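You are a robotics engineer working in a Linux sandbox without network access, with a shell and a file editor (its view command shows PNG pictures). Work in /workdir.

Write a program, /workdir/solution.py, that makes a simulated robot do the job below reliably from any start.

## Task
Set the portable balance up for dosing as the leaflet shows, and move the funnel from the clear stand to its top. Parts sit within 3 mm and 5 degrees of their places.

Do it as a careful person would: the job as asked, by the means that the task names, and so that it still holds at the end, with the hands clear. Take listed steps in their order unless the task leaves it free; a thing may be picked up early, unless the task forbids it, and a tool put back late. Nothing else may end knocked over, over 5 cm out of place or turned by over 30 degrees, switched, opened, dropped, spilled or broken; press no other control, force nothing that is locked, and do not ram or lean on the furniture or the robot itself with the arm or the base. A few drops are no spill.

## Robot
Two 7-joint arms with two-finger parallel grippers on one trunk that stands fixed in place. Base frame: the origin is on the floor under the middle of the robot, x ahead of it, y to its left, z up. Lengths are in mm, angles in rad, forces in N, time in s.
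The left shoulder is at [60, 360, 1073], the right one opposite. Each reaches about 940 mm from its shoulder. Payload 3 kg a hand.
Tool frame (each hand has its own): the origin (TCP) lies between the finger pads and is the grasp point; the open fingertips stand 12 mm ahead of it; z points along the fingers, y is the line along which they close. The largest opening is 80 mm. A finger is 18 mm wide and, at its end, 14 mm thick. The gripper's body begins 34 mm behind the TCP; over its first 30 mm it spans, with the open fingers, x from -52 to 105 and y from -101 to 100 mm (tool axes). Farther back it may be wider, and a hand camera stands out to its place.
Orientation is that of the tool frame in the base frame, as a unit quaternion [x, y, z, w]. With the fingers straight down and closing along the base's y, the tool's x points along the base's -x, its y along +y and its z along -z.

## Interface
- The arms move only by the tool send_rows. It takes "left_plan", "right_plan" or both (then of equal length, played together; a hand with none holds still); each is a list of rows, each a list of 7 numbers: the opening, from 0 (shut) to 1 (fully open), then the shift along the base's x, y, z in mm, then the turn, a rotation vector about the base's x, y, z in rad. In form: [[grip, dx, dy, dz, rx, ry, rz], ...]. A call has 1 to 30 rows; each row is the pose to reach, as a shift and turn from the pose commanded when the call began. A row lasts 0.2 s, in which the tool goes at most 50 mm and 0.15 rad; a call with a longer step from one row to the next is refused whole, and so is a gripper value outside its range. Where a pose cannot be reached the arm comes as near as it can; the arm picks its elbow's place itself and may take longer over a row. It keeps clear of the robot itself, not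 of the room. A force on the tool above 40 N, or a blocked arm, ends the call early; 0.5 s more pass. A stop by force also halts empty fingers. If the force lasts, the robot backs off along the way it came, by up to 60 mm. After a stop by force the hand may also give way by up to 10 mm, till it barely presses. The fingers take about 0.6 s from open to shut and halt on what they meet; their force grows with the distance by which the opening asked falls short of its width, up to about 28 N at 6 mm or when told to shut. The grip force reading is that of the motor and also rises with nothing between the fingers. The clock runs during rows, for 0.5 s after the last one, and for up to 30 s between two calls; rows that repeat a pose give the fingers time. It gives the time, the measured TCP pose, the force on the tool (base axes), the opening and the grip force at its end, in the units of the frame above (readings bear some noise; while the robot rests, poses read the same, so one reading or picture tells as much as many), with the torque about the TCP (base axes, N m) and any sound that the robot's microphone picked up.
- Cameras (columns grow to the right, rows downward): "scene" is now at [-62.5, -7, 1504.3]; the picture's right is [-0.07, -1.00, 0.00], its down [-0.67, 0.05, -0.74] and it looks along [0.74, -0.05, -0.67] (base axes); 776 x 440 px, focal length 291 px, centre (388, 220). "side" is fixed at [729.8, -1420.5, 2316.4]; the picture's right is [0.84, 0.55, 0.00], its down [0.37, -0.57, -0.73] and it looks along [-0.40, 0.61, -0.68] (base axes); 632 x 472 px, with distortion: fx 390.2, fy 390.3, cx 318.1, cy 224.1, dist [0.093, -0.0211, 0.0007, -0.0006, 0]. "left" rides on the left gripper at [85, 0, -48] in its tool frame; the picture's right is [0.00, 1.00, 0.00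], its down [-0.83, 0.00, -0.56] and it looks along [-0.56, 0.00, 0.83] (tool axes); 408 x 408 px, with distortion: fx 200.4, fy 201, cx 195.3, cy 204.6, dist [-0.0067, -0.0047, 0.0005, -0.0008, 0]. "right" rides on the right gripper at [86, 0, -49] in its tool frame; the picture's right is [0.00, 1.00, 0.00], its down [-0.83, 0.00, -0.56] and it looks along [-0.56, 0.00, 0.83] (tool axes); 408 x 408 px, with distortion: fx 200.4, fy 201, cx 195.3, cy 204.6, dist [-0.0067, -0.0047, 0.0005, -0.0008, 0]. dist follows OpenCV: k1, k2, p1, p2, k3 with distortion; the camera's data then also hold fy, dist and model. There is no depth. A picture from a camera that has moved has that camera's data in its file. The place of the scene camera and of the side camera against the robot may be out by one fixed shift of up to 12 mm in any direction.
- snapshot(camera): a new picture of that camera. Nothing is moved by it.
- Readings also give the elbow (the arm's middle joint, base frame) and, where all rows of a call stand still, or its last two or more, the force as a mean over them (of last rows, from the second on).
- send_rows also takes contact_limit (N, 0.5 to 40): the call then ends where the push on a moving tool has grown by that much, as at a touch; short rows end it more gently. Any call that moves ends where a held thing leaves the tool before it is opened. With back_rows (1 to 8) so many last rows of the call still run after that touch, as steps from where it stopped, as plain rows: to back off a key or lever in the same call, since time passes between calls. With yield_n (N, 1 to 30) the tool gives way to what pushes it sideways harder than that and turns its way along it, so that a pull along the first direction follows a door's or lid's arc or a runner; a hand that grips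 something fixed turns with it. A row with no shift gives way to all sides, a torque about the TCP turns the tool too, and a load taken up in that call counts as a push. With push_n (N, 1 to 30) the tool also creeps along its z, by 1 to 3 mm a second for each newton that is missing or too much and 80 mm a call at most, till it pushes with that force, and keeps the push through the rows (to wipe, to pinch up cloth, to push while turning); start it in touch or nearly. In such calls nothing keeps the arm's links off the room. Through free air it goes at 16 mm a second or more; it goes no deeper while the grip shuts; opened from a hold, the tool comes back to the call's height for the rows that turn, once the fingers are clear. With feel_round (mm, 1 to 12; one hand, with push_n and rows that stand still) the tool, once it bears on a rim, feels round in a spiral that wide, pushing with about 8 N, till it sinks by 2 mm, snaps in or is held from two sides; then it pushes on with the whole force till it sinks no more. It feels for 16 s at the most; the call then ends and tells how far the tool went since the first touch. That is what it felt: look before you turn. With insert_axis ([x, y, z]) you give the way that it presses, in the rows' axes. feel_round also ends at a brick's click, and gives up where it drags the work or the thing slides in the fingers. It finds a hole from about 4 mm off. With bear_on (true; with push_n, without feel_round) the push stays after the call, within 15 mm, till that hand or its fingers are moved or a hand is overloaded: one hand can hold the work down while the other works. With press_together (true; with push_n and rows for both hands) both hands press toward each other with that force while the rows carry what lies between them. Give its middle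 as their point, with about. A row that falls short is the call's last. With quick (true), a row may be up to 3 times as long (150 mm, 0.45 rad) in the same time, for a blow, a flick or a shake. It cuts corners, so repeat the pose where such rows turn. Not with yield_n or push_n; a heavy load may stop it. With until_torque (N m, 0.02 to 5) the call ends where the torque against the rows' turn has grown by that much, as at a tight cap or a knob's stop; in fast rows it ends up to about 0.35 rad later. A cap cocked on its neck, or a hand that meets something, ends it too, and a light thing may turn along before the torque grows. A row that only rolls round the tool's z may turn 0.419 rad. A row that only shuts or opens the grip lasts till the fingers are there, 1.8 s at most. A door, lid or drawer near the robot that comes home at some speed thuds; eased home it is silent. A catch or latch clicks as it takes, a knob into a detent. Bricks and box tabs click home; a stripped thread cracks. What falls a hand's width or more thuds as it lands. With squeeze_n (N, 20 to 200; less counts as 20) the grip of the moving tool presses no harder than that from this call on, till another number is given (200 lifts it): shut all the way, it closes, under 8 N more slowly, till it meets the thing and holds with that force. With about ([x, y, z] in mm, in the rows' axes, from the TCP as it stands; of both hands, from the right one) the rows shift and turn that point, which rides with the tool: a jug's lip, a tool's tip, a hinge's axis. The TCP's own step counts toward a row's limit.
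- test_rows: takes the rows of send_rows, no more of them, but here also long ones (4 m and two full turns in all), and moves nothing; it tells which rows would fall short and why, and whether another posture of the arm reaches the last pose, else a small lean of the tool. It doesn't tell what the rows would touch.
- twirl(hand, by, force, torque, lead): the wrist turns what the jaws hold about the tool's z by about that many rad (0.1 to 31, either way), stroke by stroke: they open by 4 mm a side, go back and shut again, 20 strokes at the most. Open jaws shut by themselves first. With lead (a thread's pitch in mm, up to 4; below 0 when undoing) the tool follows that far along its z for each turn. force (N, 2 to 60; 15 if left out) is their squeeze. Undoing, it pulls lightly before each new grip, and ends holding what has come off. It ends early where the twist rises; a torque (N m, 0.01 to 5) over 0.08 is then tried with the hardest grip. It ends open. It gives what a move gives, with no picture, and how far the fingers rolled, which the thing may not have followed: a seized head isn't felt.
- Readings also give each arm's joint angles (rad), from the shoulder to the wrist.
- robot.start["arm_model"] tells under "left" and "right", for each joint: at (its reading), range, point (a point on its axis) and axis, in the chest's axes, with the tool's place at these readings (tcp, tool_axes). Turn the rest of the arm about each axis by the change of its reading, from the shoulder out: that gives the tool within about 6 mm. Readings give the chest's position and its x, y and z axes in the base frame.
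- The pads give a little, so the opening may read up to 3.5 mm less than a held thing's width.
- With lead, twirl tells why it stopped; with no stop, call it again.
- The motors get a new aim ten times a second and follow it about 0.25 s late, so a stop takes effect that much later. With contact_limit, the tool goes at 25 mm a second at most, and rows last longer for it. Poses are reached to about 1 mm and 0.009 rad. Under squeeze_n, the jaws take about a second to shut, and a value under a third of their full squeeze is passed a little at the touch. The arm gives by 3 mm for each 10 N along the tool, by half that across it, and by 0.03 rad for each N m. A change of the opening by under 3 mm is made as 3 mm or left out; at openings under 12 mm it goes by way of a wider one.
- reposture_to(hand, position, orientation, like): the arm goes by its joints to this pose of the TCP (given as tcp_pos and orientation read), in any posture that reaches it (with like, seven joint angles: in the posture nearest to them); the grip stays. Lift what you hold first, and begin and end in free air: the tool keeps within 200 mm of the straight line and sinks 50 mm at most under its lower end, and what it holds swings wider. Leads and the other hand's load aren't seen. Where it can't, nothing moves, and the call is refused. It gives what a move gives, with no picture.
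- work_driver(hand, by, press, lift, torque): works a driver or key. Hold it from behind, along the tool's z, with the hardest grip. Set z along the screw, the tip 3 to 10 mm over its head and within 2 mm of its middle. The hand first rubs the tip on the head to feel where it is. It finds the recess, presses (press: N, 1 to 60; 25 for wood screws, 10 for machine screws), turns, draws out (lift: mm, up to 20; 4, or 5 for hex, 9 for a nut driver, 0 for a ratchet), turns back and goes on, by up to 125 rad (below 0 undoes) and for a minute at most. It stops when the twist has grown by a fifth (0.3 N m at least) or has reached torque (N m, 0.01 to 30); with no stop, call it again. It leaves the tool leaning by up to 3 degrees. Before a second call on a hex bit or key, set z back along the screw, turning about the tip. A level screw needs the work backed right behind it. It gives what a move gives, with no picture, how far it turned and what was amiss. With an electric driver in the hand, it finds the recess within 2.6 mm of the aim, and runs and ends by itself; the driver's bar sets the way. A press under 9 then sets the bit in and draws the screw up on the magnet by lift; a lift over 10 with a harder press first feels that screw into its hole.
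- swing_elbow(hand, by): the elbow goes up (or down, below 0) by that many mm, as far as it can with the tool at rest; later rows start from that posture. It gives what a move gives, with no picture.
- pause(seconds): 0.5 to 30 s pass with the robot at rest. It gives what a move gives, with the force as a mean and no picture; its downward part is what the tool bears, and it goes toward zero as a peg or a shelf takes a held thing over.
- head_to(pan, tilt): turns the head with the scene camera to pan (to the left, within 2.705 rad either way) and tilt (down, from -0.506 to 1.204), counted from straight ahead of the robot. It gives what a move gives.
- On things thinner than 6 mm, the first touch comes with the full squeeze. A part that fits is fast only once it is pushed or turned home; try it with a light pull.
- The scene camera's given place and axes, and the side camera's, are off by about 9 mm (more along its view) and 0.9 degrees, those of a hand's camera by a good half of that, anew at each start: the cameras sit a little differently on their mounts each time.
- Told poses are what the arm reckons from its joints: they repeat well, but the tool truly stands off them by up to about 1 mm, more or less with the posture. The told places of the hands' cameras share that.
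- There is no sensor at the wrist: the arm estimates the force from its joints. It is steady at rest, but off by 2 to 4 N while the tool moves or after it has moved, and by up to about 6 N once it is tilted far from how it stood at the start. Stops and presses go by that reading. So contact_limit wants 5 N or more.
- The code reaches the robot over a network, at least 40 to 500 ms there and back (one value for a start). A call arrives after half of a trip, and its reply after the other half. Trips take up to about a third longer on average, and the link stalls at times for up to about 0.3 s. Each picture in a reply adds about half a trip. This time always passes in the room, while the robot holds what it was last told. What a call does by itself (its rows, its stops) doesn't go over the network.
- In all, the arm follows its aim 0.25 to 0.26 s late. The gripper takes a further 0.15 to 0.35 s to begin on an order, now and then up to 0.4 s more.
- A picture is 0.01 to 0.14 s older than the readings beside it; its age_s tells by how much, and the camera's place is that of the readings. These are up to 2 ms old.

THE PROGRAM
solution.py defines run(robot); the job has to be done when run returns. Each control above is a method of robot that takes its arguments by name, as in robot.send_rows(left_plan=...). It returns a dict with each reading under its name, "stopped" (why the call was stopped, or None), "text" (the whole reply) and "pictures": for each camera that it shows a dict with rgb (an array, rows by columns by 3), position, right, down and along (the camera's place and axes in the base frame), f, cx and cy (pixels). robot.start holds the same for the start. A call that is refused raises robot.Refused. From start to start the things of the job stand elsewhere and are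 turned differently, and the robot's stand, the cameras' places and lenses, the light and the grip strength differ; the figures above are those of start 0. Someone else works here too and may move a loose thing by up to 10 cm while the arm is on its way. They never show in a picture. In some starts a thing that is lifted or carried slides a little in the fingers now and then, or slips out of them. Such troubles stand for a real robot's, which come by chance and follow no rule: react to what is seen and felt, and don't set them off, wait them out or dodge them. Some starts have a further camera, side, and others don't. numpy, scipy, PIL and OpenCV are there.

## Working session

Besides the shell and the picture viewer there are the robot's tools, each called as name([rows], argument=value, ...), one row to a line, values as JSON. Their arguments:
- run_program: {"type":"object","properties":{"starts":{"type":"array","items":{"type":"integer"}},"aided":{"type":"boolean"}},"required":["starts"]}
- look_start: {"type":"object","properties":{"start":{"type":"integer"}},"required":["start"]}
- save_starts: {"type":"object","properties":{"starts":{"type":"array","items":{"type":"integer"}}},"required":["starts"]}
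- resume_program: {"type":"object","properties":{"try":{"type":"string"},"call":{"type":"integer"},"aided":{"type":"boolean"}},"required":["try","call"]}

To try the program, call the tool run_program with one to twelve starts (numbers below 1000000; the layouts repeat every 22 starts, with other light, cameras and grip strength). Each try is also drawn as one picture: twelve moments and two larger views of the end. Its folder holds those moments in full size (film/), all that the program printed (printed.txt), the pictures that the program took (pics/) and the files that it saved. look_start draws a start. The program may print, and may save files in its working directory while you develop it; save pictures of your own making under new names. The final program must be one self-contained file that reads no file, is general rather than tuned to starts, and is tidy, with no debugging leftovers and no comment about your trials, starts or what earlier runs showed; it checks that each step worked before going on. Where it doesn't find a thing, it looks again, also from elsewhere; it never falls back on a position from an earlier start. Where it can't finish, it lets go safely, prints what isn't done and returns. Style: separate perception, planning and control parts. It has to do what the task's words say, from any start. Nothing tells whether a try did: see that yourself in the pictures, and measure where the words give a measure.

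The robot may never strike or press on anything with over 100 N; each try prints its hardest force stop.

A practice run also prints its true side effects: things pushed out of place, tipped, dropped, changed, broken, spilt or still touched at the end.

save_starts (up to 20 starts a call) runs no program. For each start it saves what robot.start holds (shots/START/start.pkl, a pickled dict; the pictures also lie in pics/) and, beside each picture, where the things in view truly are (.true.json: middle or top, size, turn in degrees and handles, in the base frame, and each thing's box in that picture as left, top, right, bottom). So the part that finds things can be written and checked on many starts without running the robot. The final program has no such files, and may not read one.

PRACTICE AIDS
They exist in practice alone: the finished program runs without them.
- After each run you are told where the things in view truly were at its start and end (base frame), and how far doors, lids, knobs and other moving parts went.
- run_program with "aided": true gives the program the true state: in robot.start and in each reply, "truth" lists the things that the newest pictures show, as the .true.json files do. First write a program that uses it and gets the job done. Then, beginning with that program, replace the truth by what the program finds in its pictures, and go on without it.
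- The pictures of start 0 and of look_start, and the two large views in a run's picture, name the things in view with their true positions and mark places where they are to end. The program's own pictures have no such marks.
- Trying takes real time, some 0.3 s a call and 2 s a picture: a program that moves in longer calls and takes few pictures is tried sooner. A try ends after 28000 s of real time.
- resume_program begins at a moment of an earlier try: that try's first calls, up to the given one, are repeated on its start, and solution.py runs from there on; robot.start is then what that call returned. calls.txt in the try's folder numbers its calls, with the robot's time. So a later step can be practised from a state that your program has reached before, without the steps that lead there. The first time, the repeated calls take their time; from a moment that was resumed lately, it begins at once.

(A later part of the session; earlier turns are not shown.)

```bash
cd /workdir && cat src/h_job.py
```

```text
# ======================================================================================
# The job
# ======================================================================================

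# Each look of a survey: the point aimed at (x, and y toward the arm's own side), the distance, the
# heading (toward that side) and the pitch.
SURVEYS = (((740, 230, 400, 0, 20), (770, 90, 400, -35, 34), (760, 130, 340, -85, 38),
            (790, 170, 400, -140, 14), (780, 260, 330, -185, 4), (690, 210, 330, -185, 22)),
           ((680, 330, 300, -180, 10), (860, 320, 360, -10, 40), (860, 130, 380, -25, 42), (660, 80, 340, -40, 20)))
PARKING_PLACES = ((500, 330, 300), (380, 660, 300))
# The heading and the pitch of each look at the place where a thing was lost.
LOOKS_ROUND = ((75, 28), (30, 15), (-10, 34), (-55, 40), (-100, 38), (-145, 30), (-190, 25))
# Where a part is tried, one place after the other, till it enters its seat: ahead and to the left.
SIDESTEPS = ((0, 0), (1.3, 0), (-1.3, 0), (0, 1.2), (0, -1.2), (2.5, 0), (-2.5, 0), (0, 0))
POST_SQUEEZE = 12.0
DRAG_PUSH = 8.0
ATTEMPTS = 12


class Job:
    def __init__(self, robot):
        self.robot = robot
        self.arms = [Arm(robot, side) for side in SIDE_SIGN]
        self.scene = Scene()
        self.balance_home = None
        self.transfer = None

    def partner(self, arm):
        return self.arms[1 - self.arms.index(arm)]

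    def arm_for(self, transfer):
        return next(arm for arm in self.arms if arm.reach is transfer.reach)

    def arms_by_nearness(self, thing):
        return sorted(self.arms, key=lambda arm: np.linalg.norm(arm.reach.shoulder - thing.position))

    # ---- moving and looking

    def look(self, arm):
        picture = self.robot.snapshot(camera=arm.side)["pictures"][arm.side]
        blockers = [Thing(hand_shape(round(arm.width), False), arm.pose), *self.partner(arm).bodies()]
        return View(arm.side, picture, self.scene.mounts[arm.side], blockers)

    def try_travel(self, arm, pose):
        """Takes the arm to the pose, if there is a clear way that it can follow."""
        pace = (28, 6) if arm.load else (42, 7.5)
        arm.aim = arm.pose
        paths = clear_paths(arm.reach, arm.aim, pose, max(arm.width, arm.opening), arm.load,
                            self.scene.obstacles(), self.partner(arm).bodies(), *pace)
        path = next(filter(arm.can_follow, itertools.islice(paths, 12)), None)
        if path and not drive({arm: path + path[-1:]}):
            raise Trouble(f"the {arm.side} arm was stopped on its way")
        return path is not None

    def travel(self, arm, pose):
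        """Takes the arm to the pose. Tells whether the other arm could stay where it was."""
        if self.try_travel(arm, pose):
            return True
        for place in PARKING_PLACES:
            if self.try_park(self.partner(arm), *place) and self.try_travel(arm, pose):
                return False
        raise Trouble(f"the {arm.side} arm has no clear way")

    def try_park(self, arm, x, y, height):
        return self.try_travel(arm, frame((x, arm.reach.sign * y, self.scene.bench + height), tool_turn(0, 0)))

    def park(self, arm):
        if not any(self.try_park(arm, *place) for place in PARKING_PLACES):
            raise Trouble(f"the {arm.side} arm has no clear way back")

    def survey(self, arm, looks):
        views, sign = [], arm.reach.sign
        arm.opening = FULL_OPENING
        for x, y, away, heading, pitch in looks:
            self.travel(arm, looking_at(np.array([x, sign * y, self.scene.bench]), away, sign * heading, pitch))
            views.append(self.look(arm))
        self.park(arm)
        return views

    def look_round(self, arm, thing):
        """Views of the place where the thing was, from all sides that the arm can get to."""
        target, arm.opening = np.array([*thing.position[:2], self.scene.bench + 30]), FULL_OPENING
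        poses = [looking_at(target, 340, arm.reach.sign * heading, pitch) for heading, pitch in LOOKS_ROUND]
        views = [self.look(arm) for pose in poses if arm.reach.allows(pose, SPARE_REACH) and self.try_travel(arm, pose)]
        self.park(arm)
        return views

    def find_everything(self):
        views = []
        for looks in SURVEYS:
            for arm in self.arms:
                views += self.survey(arm, looks)
            self.scene.calibrate(views)
            if all([self.scene.seek(views, thing) for thing in list(self.scene.unfound)]):
                self.balance_home = self.scene.balance.pose
                return
        raise Stuck("the " + ", ".join(thing.shape.name for thing in self.scene.unfound) + " could not be found")

    def find_again(self, thing, views):
        """Seeks a thing that is not where it was: in the views at hand, then from elsewhere."""
        if self.scene.seek(views, thing):
            return
        arm, partner = self.arms_by_nearness(thing)
        self.rise(arm)
        self.park(partner)
        if self.scene.seek(self.look_round(arm, thing), thing):
            return
        for looks in SURVEYS:
            for seeker in (arm, partner):
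                if self.scene.seek(self.survey(seeker, looks), thing):
                    return
        raise Stuck(f"the {thing.shape.name} could not be found again")

    def rise(self, arm):
        """Goes straight up till the fingertips, or the foot of what they hold, are over everything loose."""
        lowest = (arm.pose @ arm.load.in_hand)[2, 3] if arm.load else arm.pose[2, 3] - 15
        by = max(self.scene.bench + CRUISING_HEIGHT - lowest, 0)
        if by > 1:
            arm.move_to(raised(arm.aim, by), 20, None)

    # ---- the balance

    def bring_balance_into_reach(self):
        """Slides the balance a little by its two front posts, if a pane's slots are out of reach."""
        scene, balance = self.scene, self.scene.balance
        reach = self.arms_by_nearness(scene.waiting[PANE][0])[0].reach
        spare, wanted = pane_reach(reach, balance.pose), AMPLE_REACH - 8 if scene.waiting[PAN] else SPARE_REACH
        if spare > wanted:
            return
        goal = plan_balance_move(reach, balance, self.balance_home, scene.beside(*scene.company(balance)))
        if pane_reach(reach, goal) < max(spare + 5, wanted):
            return
        grasps = {arm: post_grasp(arm.reach.sign, 15) for arm in self.arms}
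        for arm, grasp in grasps.items():
            self.rise(arm)
            self.park(arm)
        for arm, grasp in grasps.items():
            arm.opening = 36
            self.travel(arm, raised(balance.pose @ grasp, 60))
        views = [self.look(arm) for arm in self.arms]
        if not scene.confirm(views, balance):
            raise Trouble("the balance is not where it was")
        drive({arm: arm.reach.line(arm.aim, raised(balance.pose @ grasp, 30), 10) for arm, grasp in grasps.items()})
        if not drive({arm: arm.reach.line(arm.aim, balance.pose @ grasp, 4) for arm, grasp in grasps.items()},
                     GENTLE_CONTACT):
            raise Trouble("a finger met something at the balance's posts")
        for arm in self.arms:
            arm.opening = POST_SQUEEZE
        drive({arm: [arm.aim] * 5 for arm in self.arms})
        for _ in range(ATTEMPTS):
            steps = sliding(balance.pose, goal, 4)
            arrived = drive({arm: [step @ grasp for step in steps] for arm, grasp in grasps.items()}, 25)
            scene.move(balance, balance_between(*[arm.pose for arm in self.arms], balance.position[2]))
            if arrived:
                break
        for arm in self.arms:
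            arm.opening = 36
        drive({arm: [arm.aim] * 5 for arm in self.arms})
        drive({arm: arm.reach.line(arm.aim, raised(arm.aim, 60), 12) for arm in self.arms})
        views = [self.look(arm) for arm in self.arms]
        if not scene.confirm(views, balance):
            self.find_again(balance, views)
        for arm in self.arms:
            self.park(arm)

    # ---- one part

    def post_observer(self, arm, transfer, seat):
        """Sets the other hand's camera where it sees the part enter its seat."""
        observer, scene = self.partner(arm), self.scene
        hover = raised(transfer.goal, seat.depth + HOVER_GAP)
        to_fetch = [] if arm.load else [transfer.source, raised(transfer.source, CRUISING_HEIGHT)]
        poses = [pose @ transfer.grasp for pose in (hover, transfer.goal, *to_fetch)]
        worker = [body for pose in poses for body in arm_bodies(arm.reach, pose, GRIPS[seat.part].opening)]
        sights = apply(hover, np.vstack([solid.skin for solid in seat.part.solids]))
        sights = sights[sights[:, 2] < poses[0][2, 3] - 10]
        posts = view_poses(observer.reach, hover[:3, 3], arm.reach.angles(poses[0])[0], sights, scene.obstacles(),
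                           worker + arm.bodies())
        observer.opening = FULL_OPENING
        if not any(self.try_travel(observer, post) for post in itertools.islice(posts, 10)):
            raise Trouble("there is no place to watch from")

    def sight(self, arm, part):
        if not self.scene.confirm([self.look(arm)], part):
            raise Trouble(f"the {part.shape.name} is not where it was")

    def go_over(self, arm, transfer):
        part = transfer.part
        part.pose, arm.opening = transfer.source, GRIPS[part.shape].opening
        gap = max(self.scene.bench + CRUISING_HEIGHT - part.position[2] - part.shape.height, 30)
        self.travel(arm, raised(part.pose @ transfer.grasp, grasp_depth(part.shape, transfer.grasp) + gap))

    def pick_up(self, arm, transfer):
        """Takes the part from above, looking at it again and again on the way down."""
        scene, part, grip = self.scene, transfer.part, GRIPS[transfer.part.shape]
        just_over = grasp_depth(part.shape, transfer.grasp) + 10
        self.sight(arm, part)
        arm.move_to(raised(part.pose @ transfer.grasp, just_over), 15, None)
        self.sight(arm, part)
        arm.settle(raised(part.pose @ transfer.grasp, just_over))
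        arm.move_to(raised(arm.aim, -just_over), 4, GENTLE_CONTACT)
        scene.confirm([self.look(arm)], part)
        load = Load(part, inverse(transfer.grasp), inverse(arm.pose) @ part.pose)
        transfer.source = part.pose = arm.pose @ load.in_hand
        arm.set_opening(0)
        if not grip.is_met_by(arm.width):
            raise Trouble(f"the {part.shape.name} was not between the fingers")
        scene.waiting[part.shape].remove(part)
        arm.load = load
        arm.move_to(raised(arm.aim, 30), 5)
        self.rise(arm)

    def pinch(self, arm, transfer):
        """Takes a tumbled pane by one of its long edges."""
        scene, pane, grasp, skew = self.scene, transfer.part, transfer.grasp, transfer.skew
        pane.pose, arm.opening = transfer.source, pinch_opening(grasp, skew) + PINCH_PLAY
        self.park(self.partner(arm))
        self.travel(arm, pinch_poses(pane.pose, grasp, skew)[0] @ frame(-45 * Z))
        self.sight(arm, pane)
        tools = pinch_poses(pane.pose, grasp, skew)
        arm.settle(tools[0] @ frame(-32 * Z))
        if not arm.feel_to(arm.aim @ frame(37 * Z), 3) and distance(arm.pose, tools[0]) > 8:
            raise Trouble("a finger met something beside the pane")
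        arm.set_opening(max(pinch_opening(grasp, max(abs(skew) - WEDGED_SWING, 0)), 13))
        swing = [arm.aim @ inverse(tools[0]) @ tool for tool in tools + tools[-1:]]
        if not drive({arm: swing}):
            arm.move_to(swing[-1])
        arm.set_opening(0)
        if not GRIPS[PANE].is_met_by(arm.width):
            raise Trouble("the pane was not between the fingers")
        scene.waiting[PANE].remove(pane)
        arm.load = Load(pane, inverse(grasp), inverse(grasp), ROUGHLY_KNOWN)
        transfer.source = nearest_like(PANE, scene.free_slots()[0], arm.pose @ inverse(grasp))
        arm.move_to(raised(arm.aim, 30), 5)
        self.rise(arm)

    def line_up(self, arm, seat, aside):
        """Brings the held part just over its seat, as both cameras see it, and then aside by a little."""
        scene, load = self.scene, arm.load
        for _ in range(5):
            views = [self.look(arm), self.look(self.partner(arm))]
            if not scene.measure_held(views, load, arm.pose, seat):
                raise Trouble(f"the {seat.part.name} is not in the hand as it should be")
            hover = raised(nearest_like(seat.part, scene.place_of(seat), load.thing.pose), seat.depth + HOVER_GAP)
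            hover = shifted(hover, turn(Z, arm.reach.angles(arm.pose)[0])[:, :2] @ aside)
            miss = twist_between(load.thing.pose, hover)
            if np.less(sizes(miss * (1, 1, 0.3, 1, 1, 1)), seat.play).all():
                break
            arm.settle(hover @ inverse(load.in_hand))

    def put_in(self, arm, transfer, seat, watched):
        """Carries the held part to its seat and lowers it in, with the other hand's camera watching."""
        scene, load = self.scene, arm.load

        def height():
            return (arm.pose @ load.in_hand)[2, 3] - scene.place_of(seat)[2, 3]

        arrival = raised(nearest_like(seat.part, scene.place_of(seat), transfer.goal), seat.depth + ARRIVAL_GAP)
        high = raised(arrival, max(scene.bench + CRUISING_HEIGHT - arrival[2, 3], 0))
        if not self.travel(arm, high @ inverse(load.in_hand)) or not watched:
            self.post_observer(arm, transfer, seat)
        arm.move_to(arrival @ inverse(load.in_hand))
        for aside in SIDESTEPS:
            self.line_up(arm, seat, aside)
            top = arm.aim
            if arm.feel_to(raised(top, -min(height(), HOVER_GAP + 8)), 1.5) and height() > 1:
                arm.feel_to(raised(arm.aim, -height()), 3, 10)
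            if height() < min(seat.depth / 2.4, 5):
                return
            arm.move_to(top)
        raise Trouble(f"the {seat.part.name} would not go in")

    def set_down(self, arm, place):
        """Puts the held part down by feel, where it waits again."""
        in_hand = arm.load.in_hand
        self.rise(arm)
        self.travel(arm, raised(place, self.scene.bench + CRUISING_HEIGHT - place[2, 3]) @ inverse(in_hand))
        arm.move_to(raised(place, 60) @ inverse(in_hand), 15, None)
        for aside in SIDESTEPS:
            arm.settle(shifted(raised(place, 30), place[:3, :2] @ aside) @ inverse(in_hand))
            arm.feel_to(raised(arm.aim, -30), 3)
            if (arm.pose @ in_hand)[2, 3] < place[2, 3] + 12:
                break
        part = self.let_go(arm)
        part.pose = upright((*part.position[:2], place[2, 3]), yaw_of(part.pose))
        self.scene.waiting[part.shape].append(part)
        self.rise(arm)

    def let_go(self, arm):
        """Opens the fingers and draws them off the part, which is handed back."""
        load, arm.load = arm.load, None
        part = load.thing
        part.pose = arm.pose @ load.in_hand
        arm.set_opening(GRIPS[part.shape].opening)
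        arm.feel_to(raised(arm.aim, grasp_depth(part.shape, inverse(load.taken)) + 35), 5, FIRM_CONTACT)
        return part

    def check_seat(self, part, seat):
        """Looks whether the part sits right, and notes it if so. Tells whether it is at the seat at all."""
        miss = self.scene.measure_seated([self.look(arm) for arm in self.arms], part, seat)
        if np.less(miss, np.minimum(3 * np.array(seat.play), TOLERANCE)).all():
            self.scene.seated[seat] = part
        return np.isfinite(miss).all()

    def drag(self, thing, plan):
        """Draws a thing that can't be taken where it lies along under the fingertips, and finds it again."""
        arm = self.arms_by_nearness(thing)[0]
        drag = plan(arm.reach, thing, self.scene)
        if not drag:
            raise Stuck(f"the {thing.shape.name} can't be taken where it lies")
        self.park(self.partner(arm))
        arm.opening = drag.opening
        self.travel(arm, raised(drag.poses[0], 40))
        self.sight(arm, thing)
        if not arm.feel_to(raised(drag.poses[0], -8), 3):
            way = [pose for a, b in zip(drag.poses, drag.poses[1:]) for pose in arm.reach.line(a, b, 6, 5)]
            for first in range(0, len(way), MOST_ROWS):
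                sunk = (arm.aim - drag.poses[0])[2, 3]
                drive({arm: [raised(pose, sunk) for pose in way[first:first + MOST_ROWS]]}, push=DRAG_PUSH)
            thing.pose = drag.poses[-1] @ inverse(drag.poses[0]) @ thing.pose
        arm.feel_to(raised(arm.aim, 40), 10, None)
        arm.opening = FULL_OPENING
        self.rise(arm)
        self.find_again(thing, [self.look(arm)])

    # ---- the whole

    def advance(self, seat):
        """Takes the next step toward filling the seat."""
        scene, self.transfer = self.scene, None
        if seat.part in (PAN, PANE) and len(scene.waiting[PANE]) == len(RACK_SLOTS):
            self.bring_balance_into_reach()
        reaches, tumbled = [arm.reach for arm in self.arms], list(filter(scene.is_tumbled, scene.waiting[seat.part]))
        transfer, whole_way = plan_step(reaches, seat, scene)
        if not transfer and tumbled:
            transfer = plan_pinch(reaches, tumbled[0], scene.place_of(seat), scene)
        if not transfer and tumbled:
            return self.drag(tumbled[0], plan_pane_drag)
        if not transfer and seat.part is LID:
            return self.drag(scene.waiting[LID][0], plan_lid_drag)
        if not transfer:
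            raise Stuck(f"the {seat.part.name} or its place is out of reach")
        arm, self.transfer = self.arm_for(transfer), transfer
        if transfer.part in tumbled:
            self.pinch(arm, transfer)
        elif whole_way:
            self.go_over(arm, transfer)
            self.post_observer(arm, transfer, seat)
            self.pick_up(arm, transfer)
        else:
            self.go_over(arm, transfer)
            self.park(self.partner(arm))
            self.pick_up(arm, transfer)
            return self.set_down(arm, transfer.goal)
        self.put_in(arm, transfer, seat, watched=transfer.part not in tumbled)
        self.check_seat(self.let_go(arm), seat)
        self.rise(arm)
        if seat not in scene.seated:
            raise Trouble(f"the {seat.part.name} does not seem to sit right")

    def free_hands(self):
        """Puts back what is still held, and lifts both hands clear."""
        for arm in self.arms:
            if arm.load and not arm.lost_load:
                self.set_down(arm, self.transfer.source)
            arm.load = None
            arm.set_opening(max(arm.opening, arm.width + 12))
            self.rise(arm)

    def recover(self, seat):
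        """Frees the hands after a step went wrong, and finds out how things lie now."""
        scene, transfer = self.scene, self.transfer
        self.free_hands()
        part = transfer.part if transfer else scene.waiting[seat.part][0]
        arm = self.arm_for(transfer) if transfer else self.arms_by_nearness(part)[0]
        self.find_again(scene.balance, [self.look(arm) for arm in self.arms])
        if part not in scene.waiting[part.shape]:
            over_seat = np.linalg.norm((arm.pose - scene.place_of(seat))[:2, 3]) < 80
            at_seat = over_seat and self.check_seat(part, seat)
            if seat in scene.seated:
                return
            scene.waiting[part.shape].append(part)
            if at_seat:
                return
            part.pose = frame((*arm.pose[:2, 3], transfer.source[2, 3]), transfer.source[:3, :3])
        self.find_again(part, [self.look(arm)])

    def fill(self, seat):
        troubled = False
        for _ in range(ATTEMPTS):
            try:
                if troubled:
                    self.recover(seat)
                if seat not in self.scene.seated:
                    self.advance(seat)
                troubled = False
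            except Trouble as trouble:
                print(f"Trying again, as {trouble}.")
                troubled = True
            if seat in self.scene.seated:
                return
        raise Stuck(f"the {seat.part.name} could not be put in")

    def withdraw(self):
        """Ends with empty hands, clear of everything."""
        for step in (self.free_hands, *(functools.partial(self.park, arm) for arm in self.arms)):
            try:
                step()
            except Trouble as trouble:
                print(f"While withdrawing, {trouble}.")


def run(robot):
    job = Job(robot)
    try:
        job.find_everything()
        for seat in SEATS:
            job.fill(seat)
    except (Stuck, Trouble) as reason:
        print(f"Stopped, as {reason}.")
    job.withdraw()
    undone = [seat.name for seat in SEATS if seat not in job.scene.seated]
    print("Not done: " + "; ".join(undone) if undone else "The balance is set up.")
```

```bash
cd /workdir && cat src/c_shapes.py src/e_fit.py
```

```text
SIDES = ((X, Y), (Y, -X), (-X, -Y), (-Y, X))
DECK, POST_TOP, POST_INNER, POST_OUTER, SLOT = 45.7, 146.0, 49.2, 63.2, 57.1
PLATE = 12.8
RACK_SLOTS = [frame((0, y, 8.0)) for y in (-60, -20, 20, 60)]


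def balance_shape():
    """The origin lies under the spindle, and the display is on the side of -x."""
    body = [(x, k * y, z) for k in (-1, 1) for x, y, z in
            ((-136, 76, 0), (76, 76, 0), (-136, 74, 19), (76, 76, 25), (-76, 70, 43), (-68, 70, DECK),
             (70, 70, DECK))]
    solids, edges = [Solid(body)], []
    faces = ((POST_OUTER, 1), (POST_INNER, -1))
    for u, v in SIDES:
        solids.append(Solid([a * u + b * v + z * Z for a, _ in faces for b, _ in faces
                             for z in (DECK, POST_TOP)]))
        for (a, out_a), (b, out_b) in itertools.product(faces, faces):
            foot = a * u + b * v
            edges.append(corner(foot + (DECK + 2) * Z, foot + (POST_TOP - 3) * Z, out_a * u, out_b * v, DARK))
        for p, q in ((u, v), (v, u)):
            foot = SLOT * p + POST_INNER * q
            edges.append(stripe(foot + (DECK + 4) * Z, foot + (POST_TOP - 8) * Z, -q, 4, DARK))
    tray = [border(47.2 * u - 40 * v + DECK * Z, 47.2 * u + 40 * v + DECK * Z, Z, u, DARK) for u, v in SIDES]
    high, low, left, right = np.array([-86.95, 0, 39.65]), np.array([-112.35, 0, 29.7]), 57.3 * Y, -13.3 * Y
    up = unit(high - low)
    sides = ((high + left, high + right, up), (low + left, low + right, -up),
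             (high + left, low + left, Y), (high + right, low + right, -Y))
    display = [border(a, b, np.cross(up, Y), outward, DARK) for a, b, outward in sides]
    green = [border((a - 2 * outward) * (1, 1, 0) + 35 * Z, (b - 2 * outward) * (1, 1, 0) + 35 * Z, Z,
                    outward, GREEN) for a, b, outward in sides]
    return Shape("balance", solids, edges + tray + display + [ring(12.8, 47, 1, ANY)], marks=green + tray)


def pan_shape():
    """Its glossy wall fades into the ground when seen steeply, so the foot counts only from the side."""
    foot = hoop(27.8, 0.6, -1, DARK)
    foot["faces"] = unit(foot["faces"] - 0.25 * Z)
    return Shape("pan", [drum((28, 0), (28, 13)), drum((16.5, 13), (16.5, 26))],
                 [foot, ring(27.65, 12.7, 1, DARK, outline=True), ring(15.9, 26, 1, DARK, outline=True),
                  hoop(14.2, 26, 1, LIGHT)],
                 [((27.8, 2), (27.8, 12), DARK), ((16.5, 15), (16.5, 25), DARK)],
                 [ring(28.5, 7, 1, DARK)], period=0)


def vial_shape():
    rim = ring(8.75, 57.3, 1, LIGHT, width=2.5)
    return Shape("vial", [drum((12.4, 0), (12.4, 39), (9.5, 57))],
                 [rim, ring(7.5, 57.3, 1, LIGHT, inward=True), hoop(12.4, 35.3, 1, ANY),
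                  hoop(12.4, 19.7, -1, ANY), hoop(11.5, 0.5, -1, ANY)],
                 [((12.2, 3), (12.2, 17), ANY), ((12.5, 21), (12.5, 34), ANY),
                  ((12.3, 39), (9.3, 47), ANY), ((9.3, 48), (9.3, 56), ANY)],
                 [rim], opaque=False, period=0)


def pane_shape():
    """The pane spans x and z. Its green edges show from outside, and through the glass from either side."""
    edges = []
    for k, z in ((-1, 1.1), (1, 96.9)):
        edges += [stripe((-51, 0, z), (51, 0, z), face, 3.5, DARK_GREEN) for face in (k * Z, Y, -Y)]
        edges += [stripe((k * 52.8, 0, 5), (k * 52.8, 0, 93), face, 2.5, DARK_GREEN) for face in (k * X, Y, -Y)]
        edges += 4 * [border((j * 53, 0, z - 1), (j * 53, 0, z + 1), face, j * X, DARK_GREEN)
                      for j in (-1, 1) for face in (Y, -Y)]
    top = stripe((-51, 0, 96.9), (51, 0, 96.9), Z, 3.5, GREEN)
    return Shape("pane", [box((-53, 53), (-1.5, 1.5), (0, 98))], edges, marks=[top], opaque=False, period=180)


def rack_shape():
    """The panes stand across y."""
    edges, marks = [], []
    for (u, v), (out, half) in zip(SIDES, 2 * ((42, 82), (84, 40))):
        a, b = out * u - half * v, out * u + half * v
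        edges += [corner(a + 6.3 * Z, b + 6.3 * Z, Z, u, DARK), corner(a, b, -Z, u, DARK)]
        marks.append(border(a + 3 * Z, b + 3 * Z, Z, u, DARK))
    ribs = [box((-41, 41), slot[1, 3] + k * np.array([2.2, 6.3]), (6.3, 28)) for slot in RACK_SLOTS for k in (-1, 1)]
    return Shape("rack", [box((-42, 42), (-84, 84), (0, 6.3)), *ribs], edges, marks=marks, period=180)


def lid_shape():
    lines, edges = [], [ring(24.5, 28.9, 1, LIGHT), ring(17.4, 28.9, 1, DARK)]
    for u, v in SIDES:
        middle, rim = 59.15 * u + PLATE * Z, 67.9 * u + PLATE * Z
        lines.append(stripe(middle - 50 * v, middle + 50 * v, Z, 3.5, RED))
        edges.append(corner(rim - 66 * v, rim + 66 * v, Z, u, ANY))
        edges += 3 * [corner(67.9 * (u + v) + Z, 67.9 * (u + v) + 12 * Z, u, v, ANY)]
    return Shape("lid", [box((-68, 68), (-68, 68), (0, PLATE)), drum((24.5, PLATE), (24.5, 29))],
                 lines + edges, 2 * [((24.5, 15), (24.5, 28), ANY)], lines, period=90)


def cup_shape():
    return Shape("cup", [drum((17, 0), (17, 20)), drum((24, 20), (24, 42))],
                 [ring(23.75, 42, 1, DARK, outline=True), ring(23.75, 20, -1, DARK, outline=True),
                  ring(16.5, 0.8, -1, DARK, outline=True)],
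                 [((23.75, 21), (23.75, 41), DARK), ((16.85, 4), (16.85, 19), DARK)],
                 [ring(25, 32, 1, DARK)], period=0)


def funnel_shape():
    rim = ring(27.1, 91.8, 1, LIGHT, width=2.0)
    return Shape("funnel", [drum((5, 0), (5, 42)), drum((5, 42), (28, 86), (28, 92))],
                 [rim, hoop(27.3, 89.3, -1, LIGHT), *2 * [hoop(5, 0.2, -1, ANY)]],
                 [((5, 2), (5, 36), ANY), ((6.6, 45), (24.9, 80), DARK)], [rim], opaque=False, period=0)


@functools.cache
def hand_shape(opening, whole=True):
    """The gripper in the tool frame: whole, or only those parts that its own camera can see."""
    body = [(j * x, k * 102, z) for x, z in ((14, -34), (24, -45), (31, -75), (31, -126))
            for j in (-1, 1) for k in (-1, 1)]
    solids = [Solid(body)]
    if whole:
        solids += [box((-52, -28), (-16, 16), (-92, -52)), box((70, 105), (-16, 16), (-70, -34)),
                   box((28, 70), (-6, 6), (-62, -48)), drum((52, -126), (52, -280))]
    for k in (-1, 1):
        for sections in (((9, 0, 14, 12), (9, 0, 15, -6)), ((9, 5, 16, -6), (11, 9, 27, -34))):
            solids.append(Solid([(j * x, k * (opening / 2 + y), z) for x, *ys, z in sections
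                                 for j in (-1, 1) for y in ys]))
    return Shape("hand", solids)


BALANCE, PAN, VIAL, PANE = balance_shape(), pan_shape(), vial_shape(), pane_shape()
LID, CUP, FUNNEL, RACK = lid_shape(), cup_shape(), funnel_shape(), rack_shape()
STANDS_ALONE = (PAN, VIAL, LID, CUP)
PANE_MIDDLE, PANE_UPSIDE_DOWN = frame(PANE.height / 2 * Z), frame(PANE.height * Z, turn(X, 180))
PANE_OUTLINE = ((-53, 0, 1), (53, 0, 1), (53, 0, 97), (-53, 0, 97))
STAND = Shape("stand", [box((-72, 72), (-38, 38), (0, 84))], opaque=False)
FOREARM = Shape("forearm", [drum((45, -60), (75, -25), (70, 400))])

BENCH = Shape("bench", [box((0, 950), (-1200, 1200), (-200, 0))],
              [border((0, -400, 0), (0, 450, 0), Z, -X, ANY)], opaque=False)
BACK_OF_BENCH = Shape("back of the bench", [box((1020, 1400), (-1200, 1200), (0, 400))], opaque=False)

# The height of each thing's foot over the bench while it waits for its turn, and where else it may
# come to stand after a fall.
WAITING_HEIGHT = {BALANCE: 0, RACK: 0, LID: 0, PAN: 0, CUP: 64, FUNNEL: 24, VIAL: 0}
OTHER_HEIGHTS = {CUP: (0, STAND.height), LID: (RACK.height,)}


@dataclass(eq=False)
class Seat:
    """A part's place on its holder. It enters from straight above, over the given depth, when it is
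    lined up within the play (mm and degrees)."""
    name: str
    part: Shape
    holder: Shape
    pose: np.ndarray
    depth: float
    play: tuple


SEATS = [Seat("the pan on the spindle", PAN, BALANCE, upright((0, 0, 49)), 6, (0.6, 1.5)),
         Seat("the vial in the pan", VIAL, PAN, upright((0, 0, 14)), 12, (0.9, 1.5)),
         *[Seat(f"the {name} pane in its slots", PANE, BALANCE,
                upright((0, 0, DECK), yaw) @ upright((SLOT, 0, 0), 90), POST_TOP - DECK, (0.8, 0.7))
           for name, yaw in (("back", 0), ("right", -90), ("front", 180), ("left", 90))],
         Seat("the lid on the posts", LID, BALANCE, upright((0, 0, 140)), 6, (0.8, 0.8)),
         Seat("the cup in the lid's collar", CUP, LID, upright((0, 0, 10)), 19, (0.8, 1.5)),
         Seat("the funnel in the cup", FUNNEL, CUP, upright((0, 0, -26)), 68, (1.5, 2.0))]




def slack(shift, turn_by, pivot=np.eye(4)):
    """How far a pose may be off: shifts along and turns about the axes of a pivot in the thing's own
    frame. The result is the covariance of the thing's twist."""
    axes = pivot[:3, :3]
    lever = np.block([[axes, np.cross(pivot[:3, 3], axes.T).T], [0 * axes, axes]])
    spread = lever * np.r_[np.broadcast_to(shift, 3), np.radians(np.broadcast_to(turn_by, 3))]
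    return spread @ spread.T


ON_BENCH, ASKEW = slack((8, 8, 0.05), (0.01, 0.01, 8)), slack(10, 12)
IN_RACK, TUMBLED = slack((0.3, 0.5, 0.05), (0.5, 0.01, 0.5)), slack(0.5, 0.5, PANE_MIDDLE)
VIEW_SLACK, LONE_VIEW_SLACK = slack(0.6, 0.1), slack(1.2, 0.2)
MOUNT_SLACK = slack((5, 5, 8), 0.6)
BENCH_SLACK = 15.0
EDGE_BIAS, SHAPE_ERROR = 0.4, 1.2
COARSE_TO_FINE = (6, 4, 2.5, 1.5, 1, 0.5)


def pixel_slopes(pose, points, gradient):
    """How each edge point's pixel moves along its normal when the pose is nudged."""
    gradient = gradient @ pose[:3, :3]
    return np.c_[gradient, np.cross(apply(inverse(pose), points), gradient)]


def pixel_tolerance(view, thing, tolerance):
    return float(np.clip(tolerance * view.focal[0] / distance(view.pose, thing.pose), 1, 12))


def fit(views, slacks, others=(), tolerances=COARSE_TO_FINE, view_slack=None, mounts=None):
    """Moves the things, each within about its slack, till their edges lie on those in the pictures.

    Blur may make a thing look a little too large or too small in each view, which is allowed for.
    With a slack of their own, the views give a little, too. With mounts, these and the height of the
    bench are fitted as well, and the result is how much higher the bench is than it was taken to be."""
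    things = list(slacks)
    scene = things + [other for other in others if other not in slacks]
    priors = {thing: (thing.pose, slacks[thing]) for thing in things}
    if view_slack is not None:
        priors.update({view: (np.eye(4), view_slack) for view in views})
    if mounts:
        priors.update({camera: (np.eye(4), MOUNT_SLACK) for camera in mounts})
    columns = {key: slice(6 * i, 6 * i + 6) for i, key in enumerate(priors)}
    sightings = list(itertools.product(views, things))
    stiffness = block_diag(*[np.linalg.inv(given) for _, given in priors.values()], BENCH_SLACK ** -2,
                           np.eye(len(sightings)) / EDGE_BIAS ** 2)
    state = np.zeros(6 * len(priors) + 1)
    view_poses = {view: view.told if mounts else view.pose for view in views}

    def current(key):
        return nudged(priors[key][0], state[columns[key]]) if key in priors else np.eye(4)

    def update():
        for thing in things:
            thing.pose = raised(current(thing), state[-1])
        for view in views:
            view.pose = view_poses[view] @ current(view.camera) @ current(view)

    for camera in mounts or ():
        state[columns[camera]] = twist_between(np.eye(4), mounts[camera])
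    for tolerance in tolerances:
        blocks = []
        for i, (view, thing) in enumerate(sightings):
            edges = view.edges_of(thing, scene)
            if len(edges) < 6:
                continue
            pixels = pixel_tolerance(view, thing, tolerance)
            found, weight, gradient = match_edges(view, edges, pixels)
            slopes = np.zeros((len(edges), len(stiffness)))
            noise = np.hypot(1, SHAPE_ERROR * np.linalg.norm(gradient, axis=1))
            slopes[:, len(state) + i] = (edges["width"] == 0) * noise
            slopes[:, columns[thing]] = pixel_slopes(thing.pose, edges["point"], gradient)
            for key in {view, view.camera} & set(priors):
                slopes[:, columns[key]] = -pixel_slopes(view.pose, edges["point"], gradient)
            slopes[:, len(state) - 1] = gradient[:, 2] if mounts else 0
            seen = np.isfinite(found)
            blocks.append((slopes[seen], found[seen], (weight / noise ** 2)[seen], np.full(seen.sum(), 0.6 * pixels)))
        if not blocks:
            break
        slopes, found, weight, scatter = map(np.concatenate, zip(*blocks))
        step, pull = np.zeros(len(stiffness)), stiffness[:, :len(state)] @ state
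        for loose in (3, 1.5, 1, 1):
            weighted = slopes.T * (weight / (1 + ((found - slopes @ step) / (loose * scatter)) ** 2))
            step = np.linalg.solve(weighted @ slopes + stiffness, weighted @ found - pull)
        state += step[:len(state)]
        update()
    for camera in mounts or ():
        mounts[camera] = current(camera)
    return state[-1]


def support(views, thing, others=(), doubt=10):
    """The share of the thing's edges that the pictures show just where they should be. The doubt
    counts as so many more edge points that don't show."""
    matched, expected = 0.0, 0.0
    for view in views:
        edges = view.edges_of(thing, others)
        if len(edges):
            pixels = pixel_tolerance(view, thing, 0.7)
            found, weight, _ = match_edges(view, edges, pixels)
            matched += np.nansum(weight * np.exp(-(found / pixels) ** 2))
            expected += np.minimum(view.across(edges)[3], 1).sum()
    return matched / (expected + doubt)


MAP_STEP = 2.0
DIRECTIONS = 16
CLEAR_CONTRAST = 0.05


def mark_maps(views, grid, cue, width, tolerance):
    """For each direction, a map of how plainly the views show a mark on the level grid of points."""
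    total, count = np.zeros((DIRECTIONS, *grid.shape[:2]), np.float32), 0.5
    window = np.ones((2 * round(tolerance / MAP_STEP) + 1,) * 2, np.uint8)
    for view in views:
        coarse = grid[::4, ::4]
        seen = view.clear(coarse.reshape(-1, 3)).reshape(coarse.shape[:2]).astype(np.float32)
        seen = cv2.resize(cv2.erode(seen, np.ones((3, 3))), grid.shape[1::-1], interpolation=cv2.INTER_NEAREST)
        image = cv2.GaussianBlur(view.sample(view.project(grid)[0]) @ CUE_MIX[cue].astype(np.float32), (0, 0), 0.6)

        def beside(angle):
            offset = (width / 2 + 3) / MAP_STEP * np.array([np.sin(angle), np.cos(angle)])
            return cv2.warpAffine(image, np.c_[np.eye(2), -offset], image.shape[::-1],
                                  borderMode=cv2.BORDER_REPLICATE)

        around = [beside(2 * np.pi * k / DIRECTIONS) for k in range(DIRECTIONS)]
        for k in range(DIRECTIONS):
            out, left, back, right = (around[(k + i * DIRECTIONS // 4) % DIRECTIONS] for i in range(4))
            contrast = image - np.maximum(out, back) if width else back - out
            contrast = np.maximum(contrast - 0.7 * np.abs(left - right), 0)
            total[k] += seen * cv2.dilate(contrast / (contrast + CLEAR_CONTRAST), window)
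        count = count + seen
    return total / count


def search(views, shape, foot, area, tolerance, most=5):
    """The likeliest upright poses of the shape, with its foot at that height and within the area
    (least and greatest x and y). Its marks may lie off by the tolerance."""
    pad = int(np.hypot(*shape.marks["point"][:, :2].T).max() / MAP_STEP) + 2
    xs, ys = (np.arange(low - pad * MAP_STEP, high + pad * MAP_STEP, MAP_STEP) for low, high in area)
    yaws = np.arange(0, shape.period or 1, 4.0)
    size = len(xs) - 2 * pad, len(ys) - 2 * pad
    scores = np.zeros((len(yaws), *size), np.float32)
    kinds = np.c_[shape.marks["point"][:, 2], shape.marks["cue"], shape.marks["width"]].round(1)
    for kind in np.unique(kinds, axis=0):
        marks = shape.marks[(kinds == kind).all(axis=1)]
        marks = marks[::len(marks) // 48 + 1]
        grid = np.stack(np.meshgrid(xs, ys, [foot + kind[0]], indexing="ij"), axis=-1)[:, :, 0]
        maps = mark_maps(views, grid, int(kind[1]), kind[2], tolerance)
        normals = np.cross(marks["tangent"], Z) if kind[2] else marks["outward"]
        for score, yaw in zip(scores, yaws):
            cells = np.round(apply(upright((0, 0, 0), yaw), marks["point"])[:, :2] / MAP_STEP).astype(int) + pad
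            angles = np.degrees(np.arctan2(normals[:, 1], normals[:, 0])) + yaw
            for (i, j), k in zip(cells, np.round(angles * DIRECTIONS / 360).astype(int) % DIRECTIONS):
                score += maps[k, i:i + size[0], j:j + size[1]] / len(marks)
    best = cv2.GaussianBlur(scores.max(axis=0), (0, 0), 1.0)
    peaks = np.argwhere(best == maximum_filter(best, size=15))
    peaks = sorted(peaks, key=lambda peak: -best[tuple(peak)])[:most]
    return [upright((xs[i + pad], ys[j + pad], foot), yaws[scores[:, i, j].argmax()]) for i, j in peaks]




VOXEL = 4.0


def painted_out(view, panes):
    """A copy of the view in which the edges of those panes don't show."""
    mask = np.zeros(view.rgb.shape[:2], np.uint8)
    for pane in panes:
        cv2.polylines(mask, [view.project(apply(pane.pose, PANE_OUTLINE))[0].round().astype(np.int32)], True, 1, 4)
    view = copy.copy(view)
    view.rgb = cv2.inpaint((150 * view.rgb).clip(0, 255).astype(np.uint8), mask, 2, cv2.INPAINT_NS) / np.float32(150)
    return view


def green_volume(views, grid):
    """How plainly the views show a thin green line at each point of the grid."""
    total, count = 0.0, 1.0
    for view in views:
        green = cv2.GaussianBlur(view.rgb @ CUE_MIX[GREEN].astype(np.float32), (0, 0), 0.8)
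        lines = cv2.dilate(cv2.morphologyEx(green, cv2.MORPH_TOPHAT, np.ones((7, 7))), np.ones((3, 3)))
        lines = np.maximum(lines - np.median(lines), 0)
        pixels, depth = view.project(grid)
        columns, rows = np.moveaxis(pixels.round().astype(int).clip(0, view.size - 1), -1, 0)
        shown, contrast = view.shows(pixels, depth), lines[rows, columns]
        total, count = total + shown * contrast / (contrast + CLEAR_CONTRAST), count + shown
    return total / count


def distinct(items, scores, places, apart, most):
    """The items with the best scores whose places are that far apart."""
    scores, picked = np.array(scores), []
    while len(picked) < most and scores.max() > 0:
        picked.append(scores.argmax())
        scores[np.linalg.norm(places - places[picked[-1]], axis=1) < apart] = 0
    return items[picked]


def search_tumbled(views, bench, area):
    """Likely poses of a pane that may lie in any way: green edges are sought first, and then the
    opposite edge all round each of them."""
    axes = [np.arange(low, high, VOXEL) for low, high in (*area, (bench - VOXEL, bench + POST_TOP + 20))]
    grid = np.stack(np.meshgrid(*axes, indexing="ij"), axis=-1)
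    volume = green_volume(views, grid)

    def plainness(middles, directions):
        points = middles[..., None, :] + np.linspace(-50, 50, 21)[:, None] * directions[..., None, :]
        return map_coordinates(volume, np.moveaxis(points - grid[0, 0, 0], -1, 0) / VOXEL, order=1).mean(axis=-1)

    chance = np.random.default_rng(0)
    a, b = chance.choice(grid[volume >= np.sort(volume, axis=None)[-800]], (2, 50000))
    lines = np.stack([a + unit(b - a) * chance.uniform(-45, 45, (len(a), 1)), unit(b - a + 1e-3)], axis=1)
    lines[:, 1] *= np.sign(lines[:, 1, :1])
    lines = distinct(lines, plainness(lines[:, 0], lines[:, 1]), np.c_[lines[:, 0], 50 * lines[:, 1]], 5, 200)
    middles, directions, angles = lines[:, :1], lines[:, 1:], np.radians(np.arange(0, 360, 2))[:, None]
    level = unit(np.cross(Z, directions))
    ups = level * np.cos(angles) + np.cross(directions, level) * np.sin(angles)
    scores = plainness(middles, directions) * plainness(middles + (PANE.height - 2) * ups, directions)
    planes = np.stack(np.broadcast_arrays(directions, np.cross(ups, directions), ups, middles - ups), axis=-1)
    planes, centres = planes.reshape(-1, 3, 4), (middles + 48 * ups).reshape(-1, 3)
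    poses = [frame(plane[:, 3], plane[:, :3]) for plane in distinct(planes, scores.ravel(), centres, 10, 10)]
    return poses + [pose @ PANE_MIDDLE @ frame(rotation=turn(Y, 90)) @ inverse(PANE_MIDDLE) for pose in poses[:3]]
```

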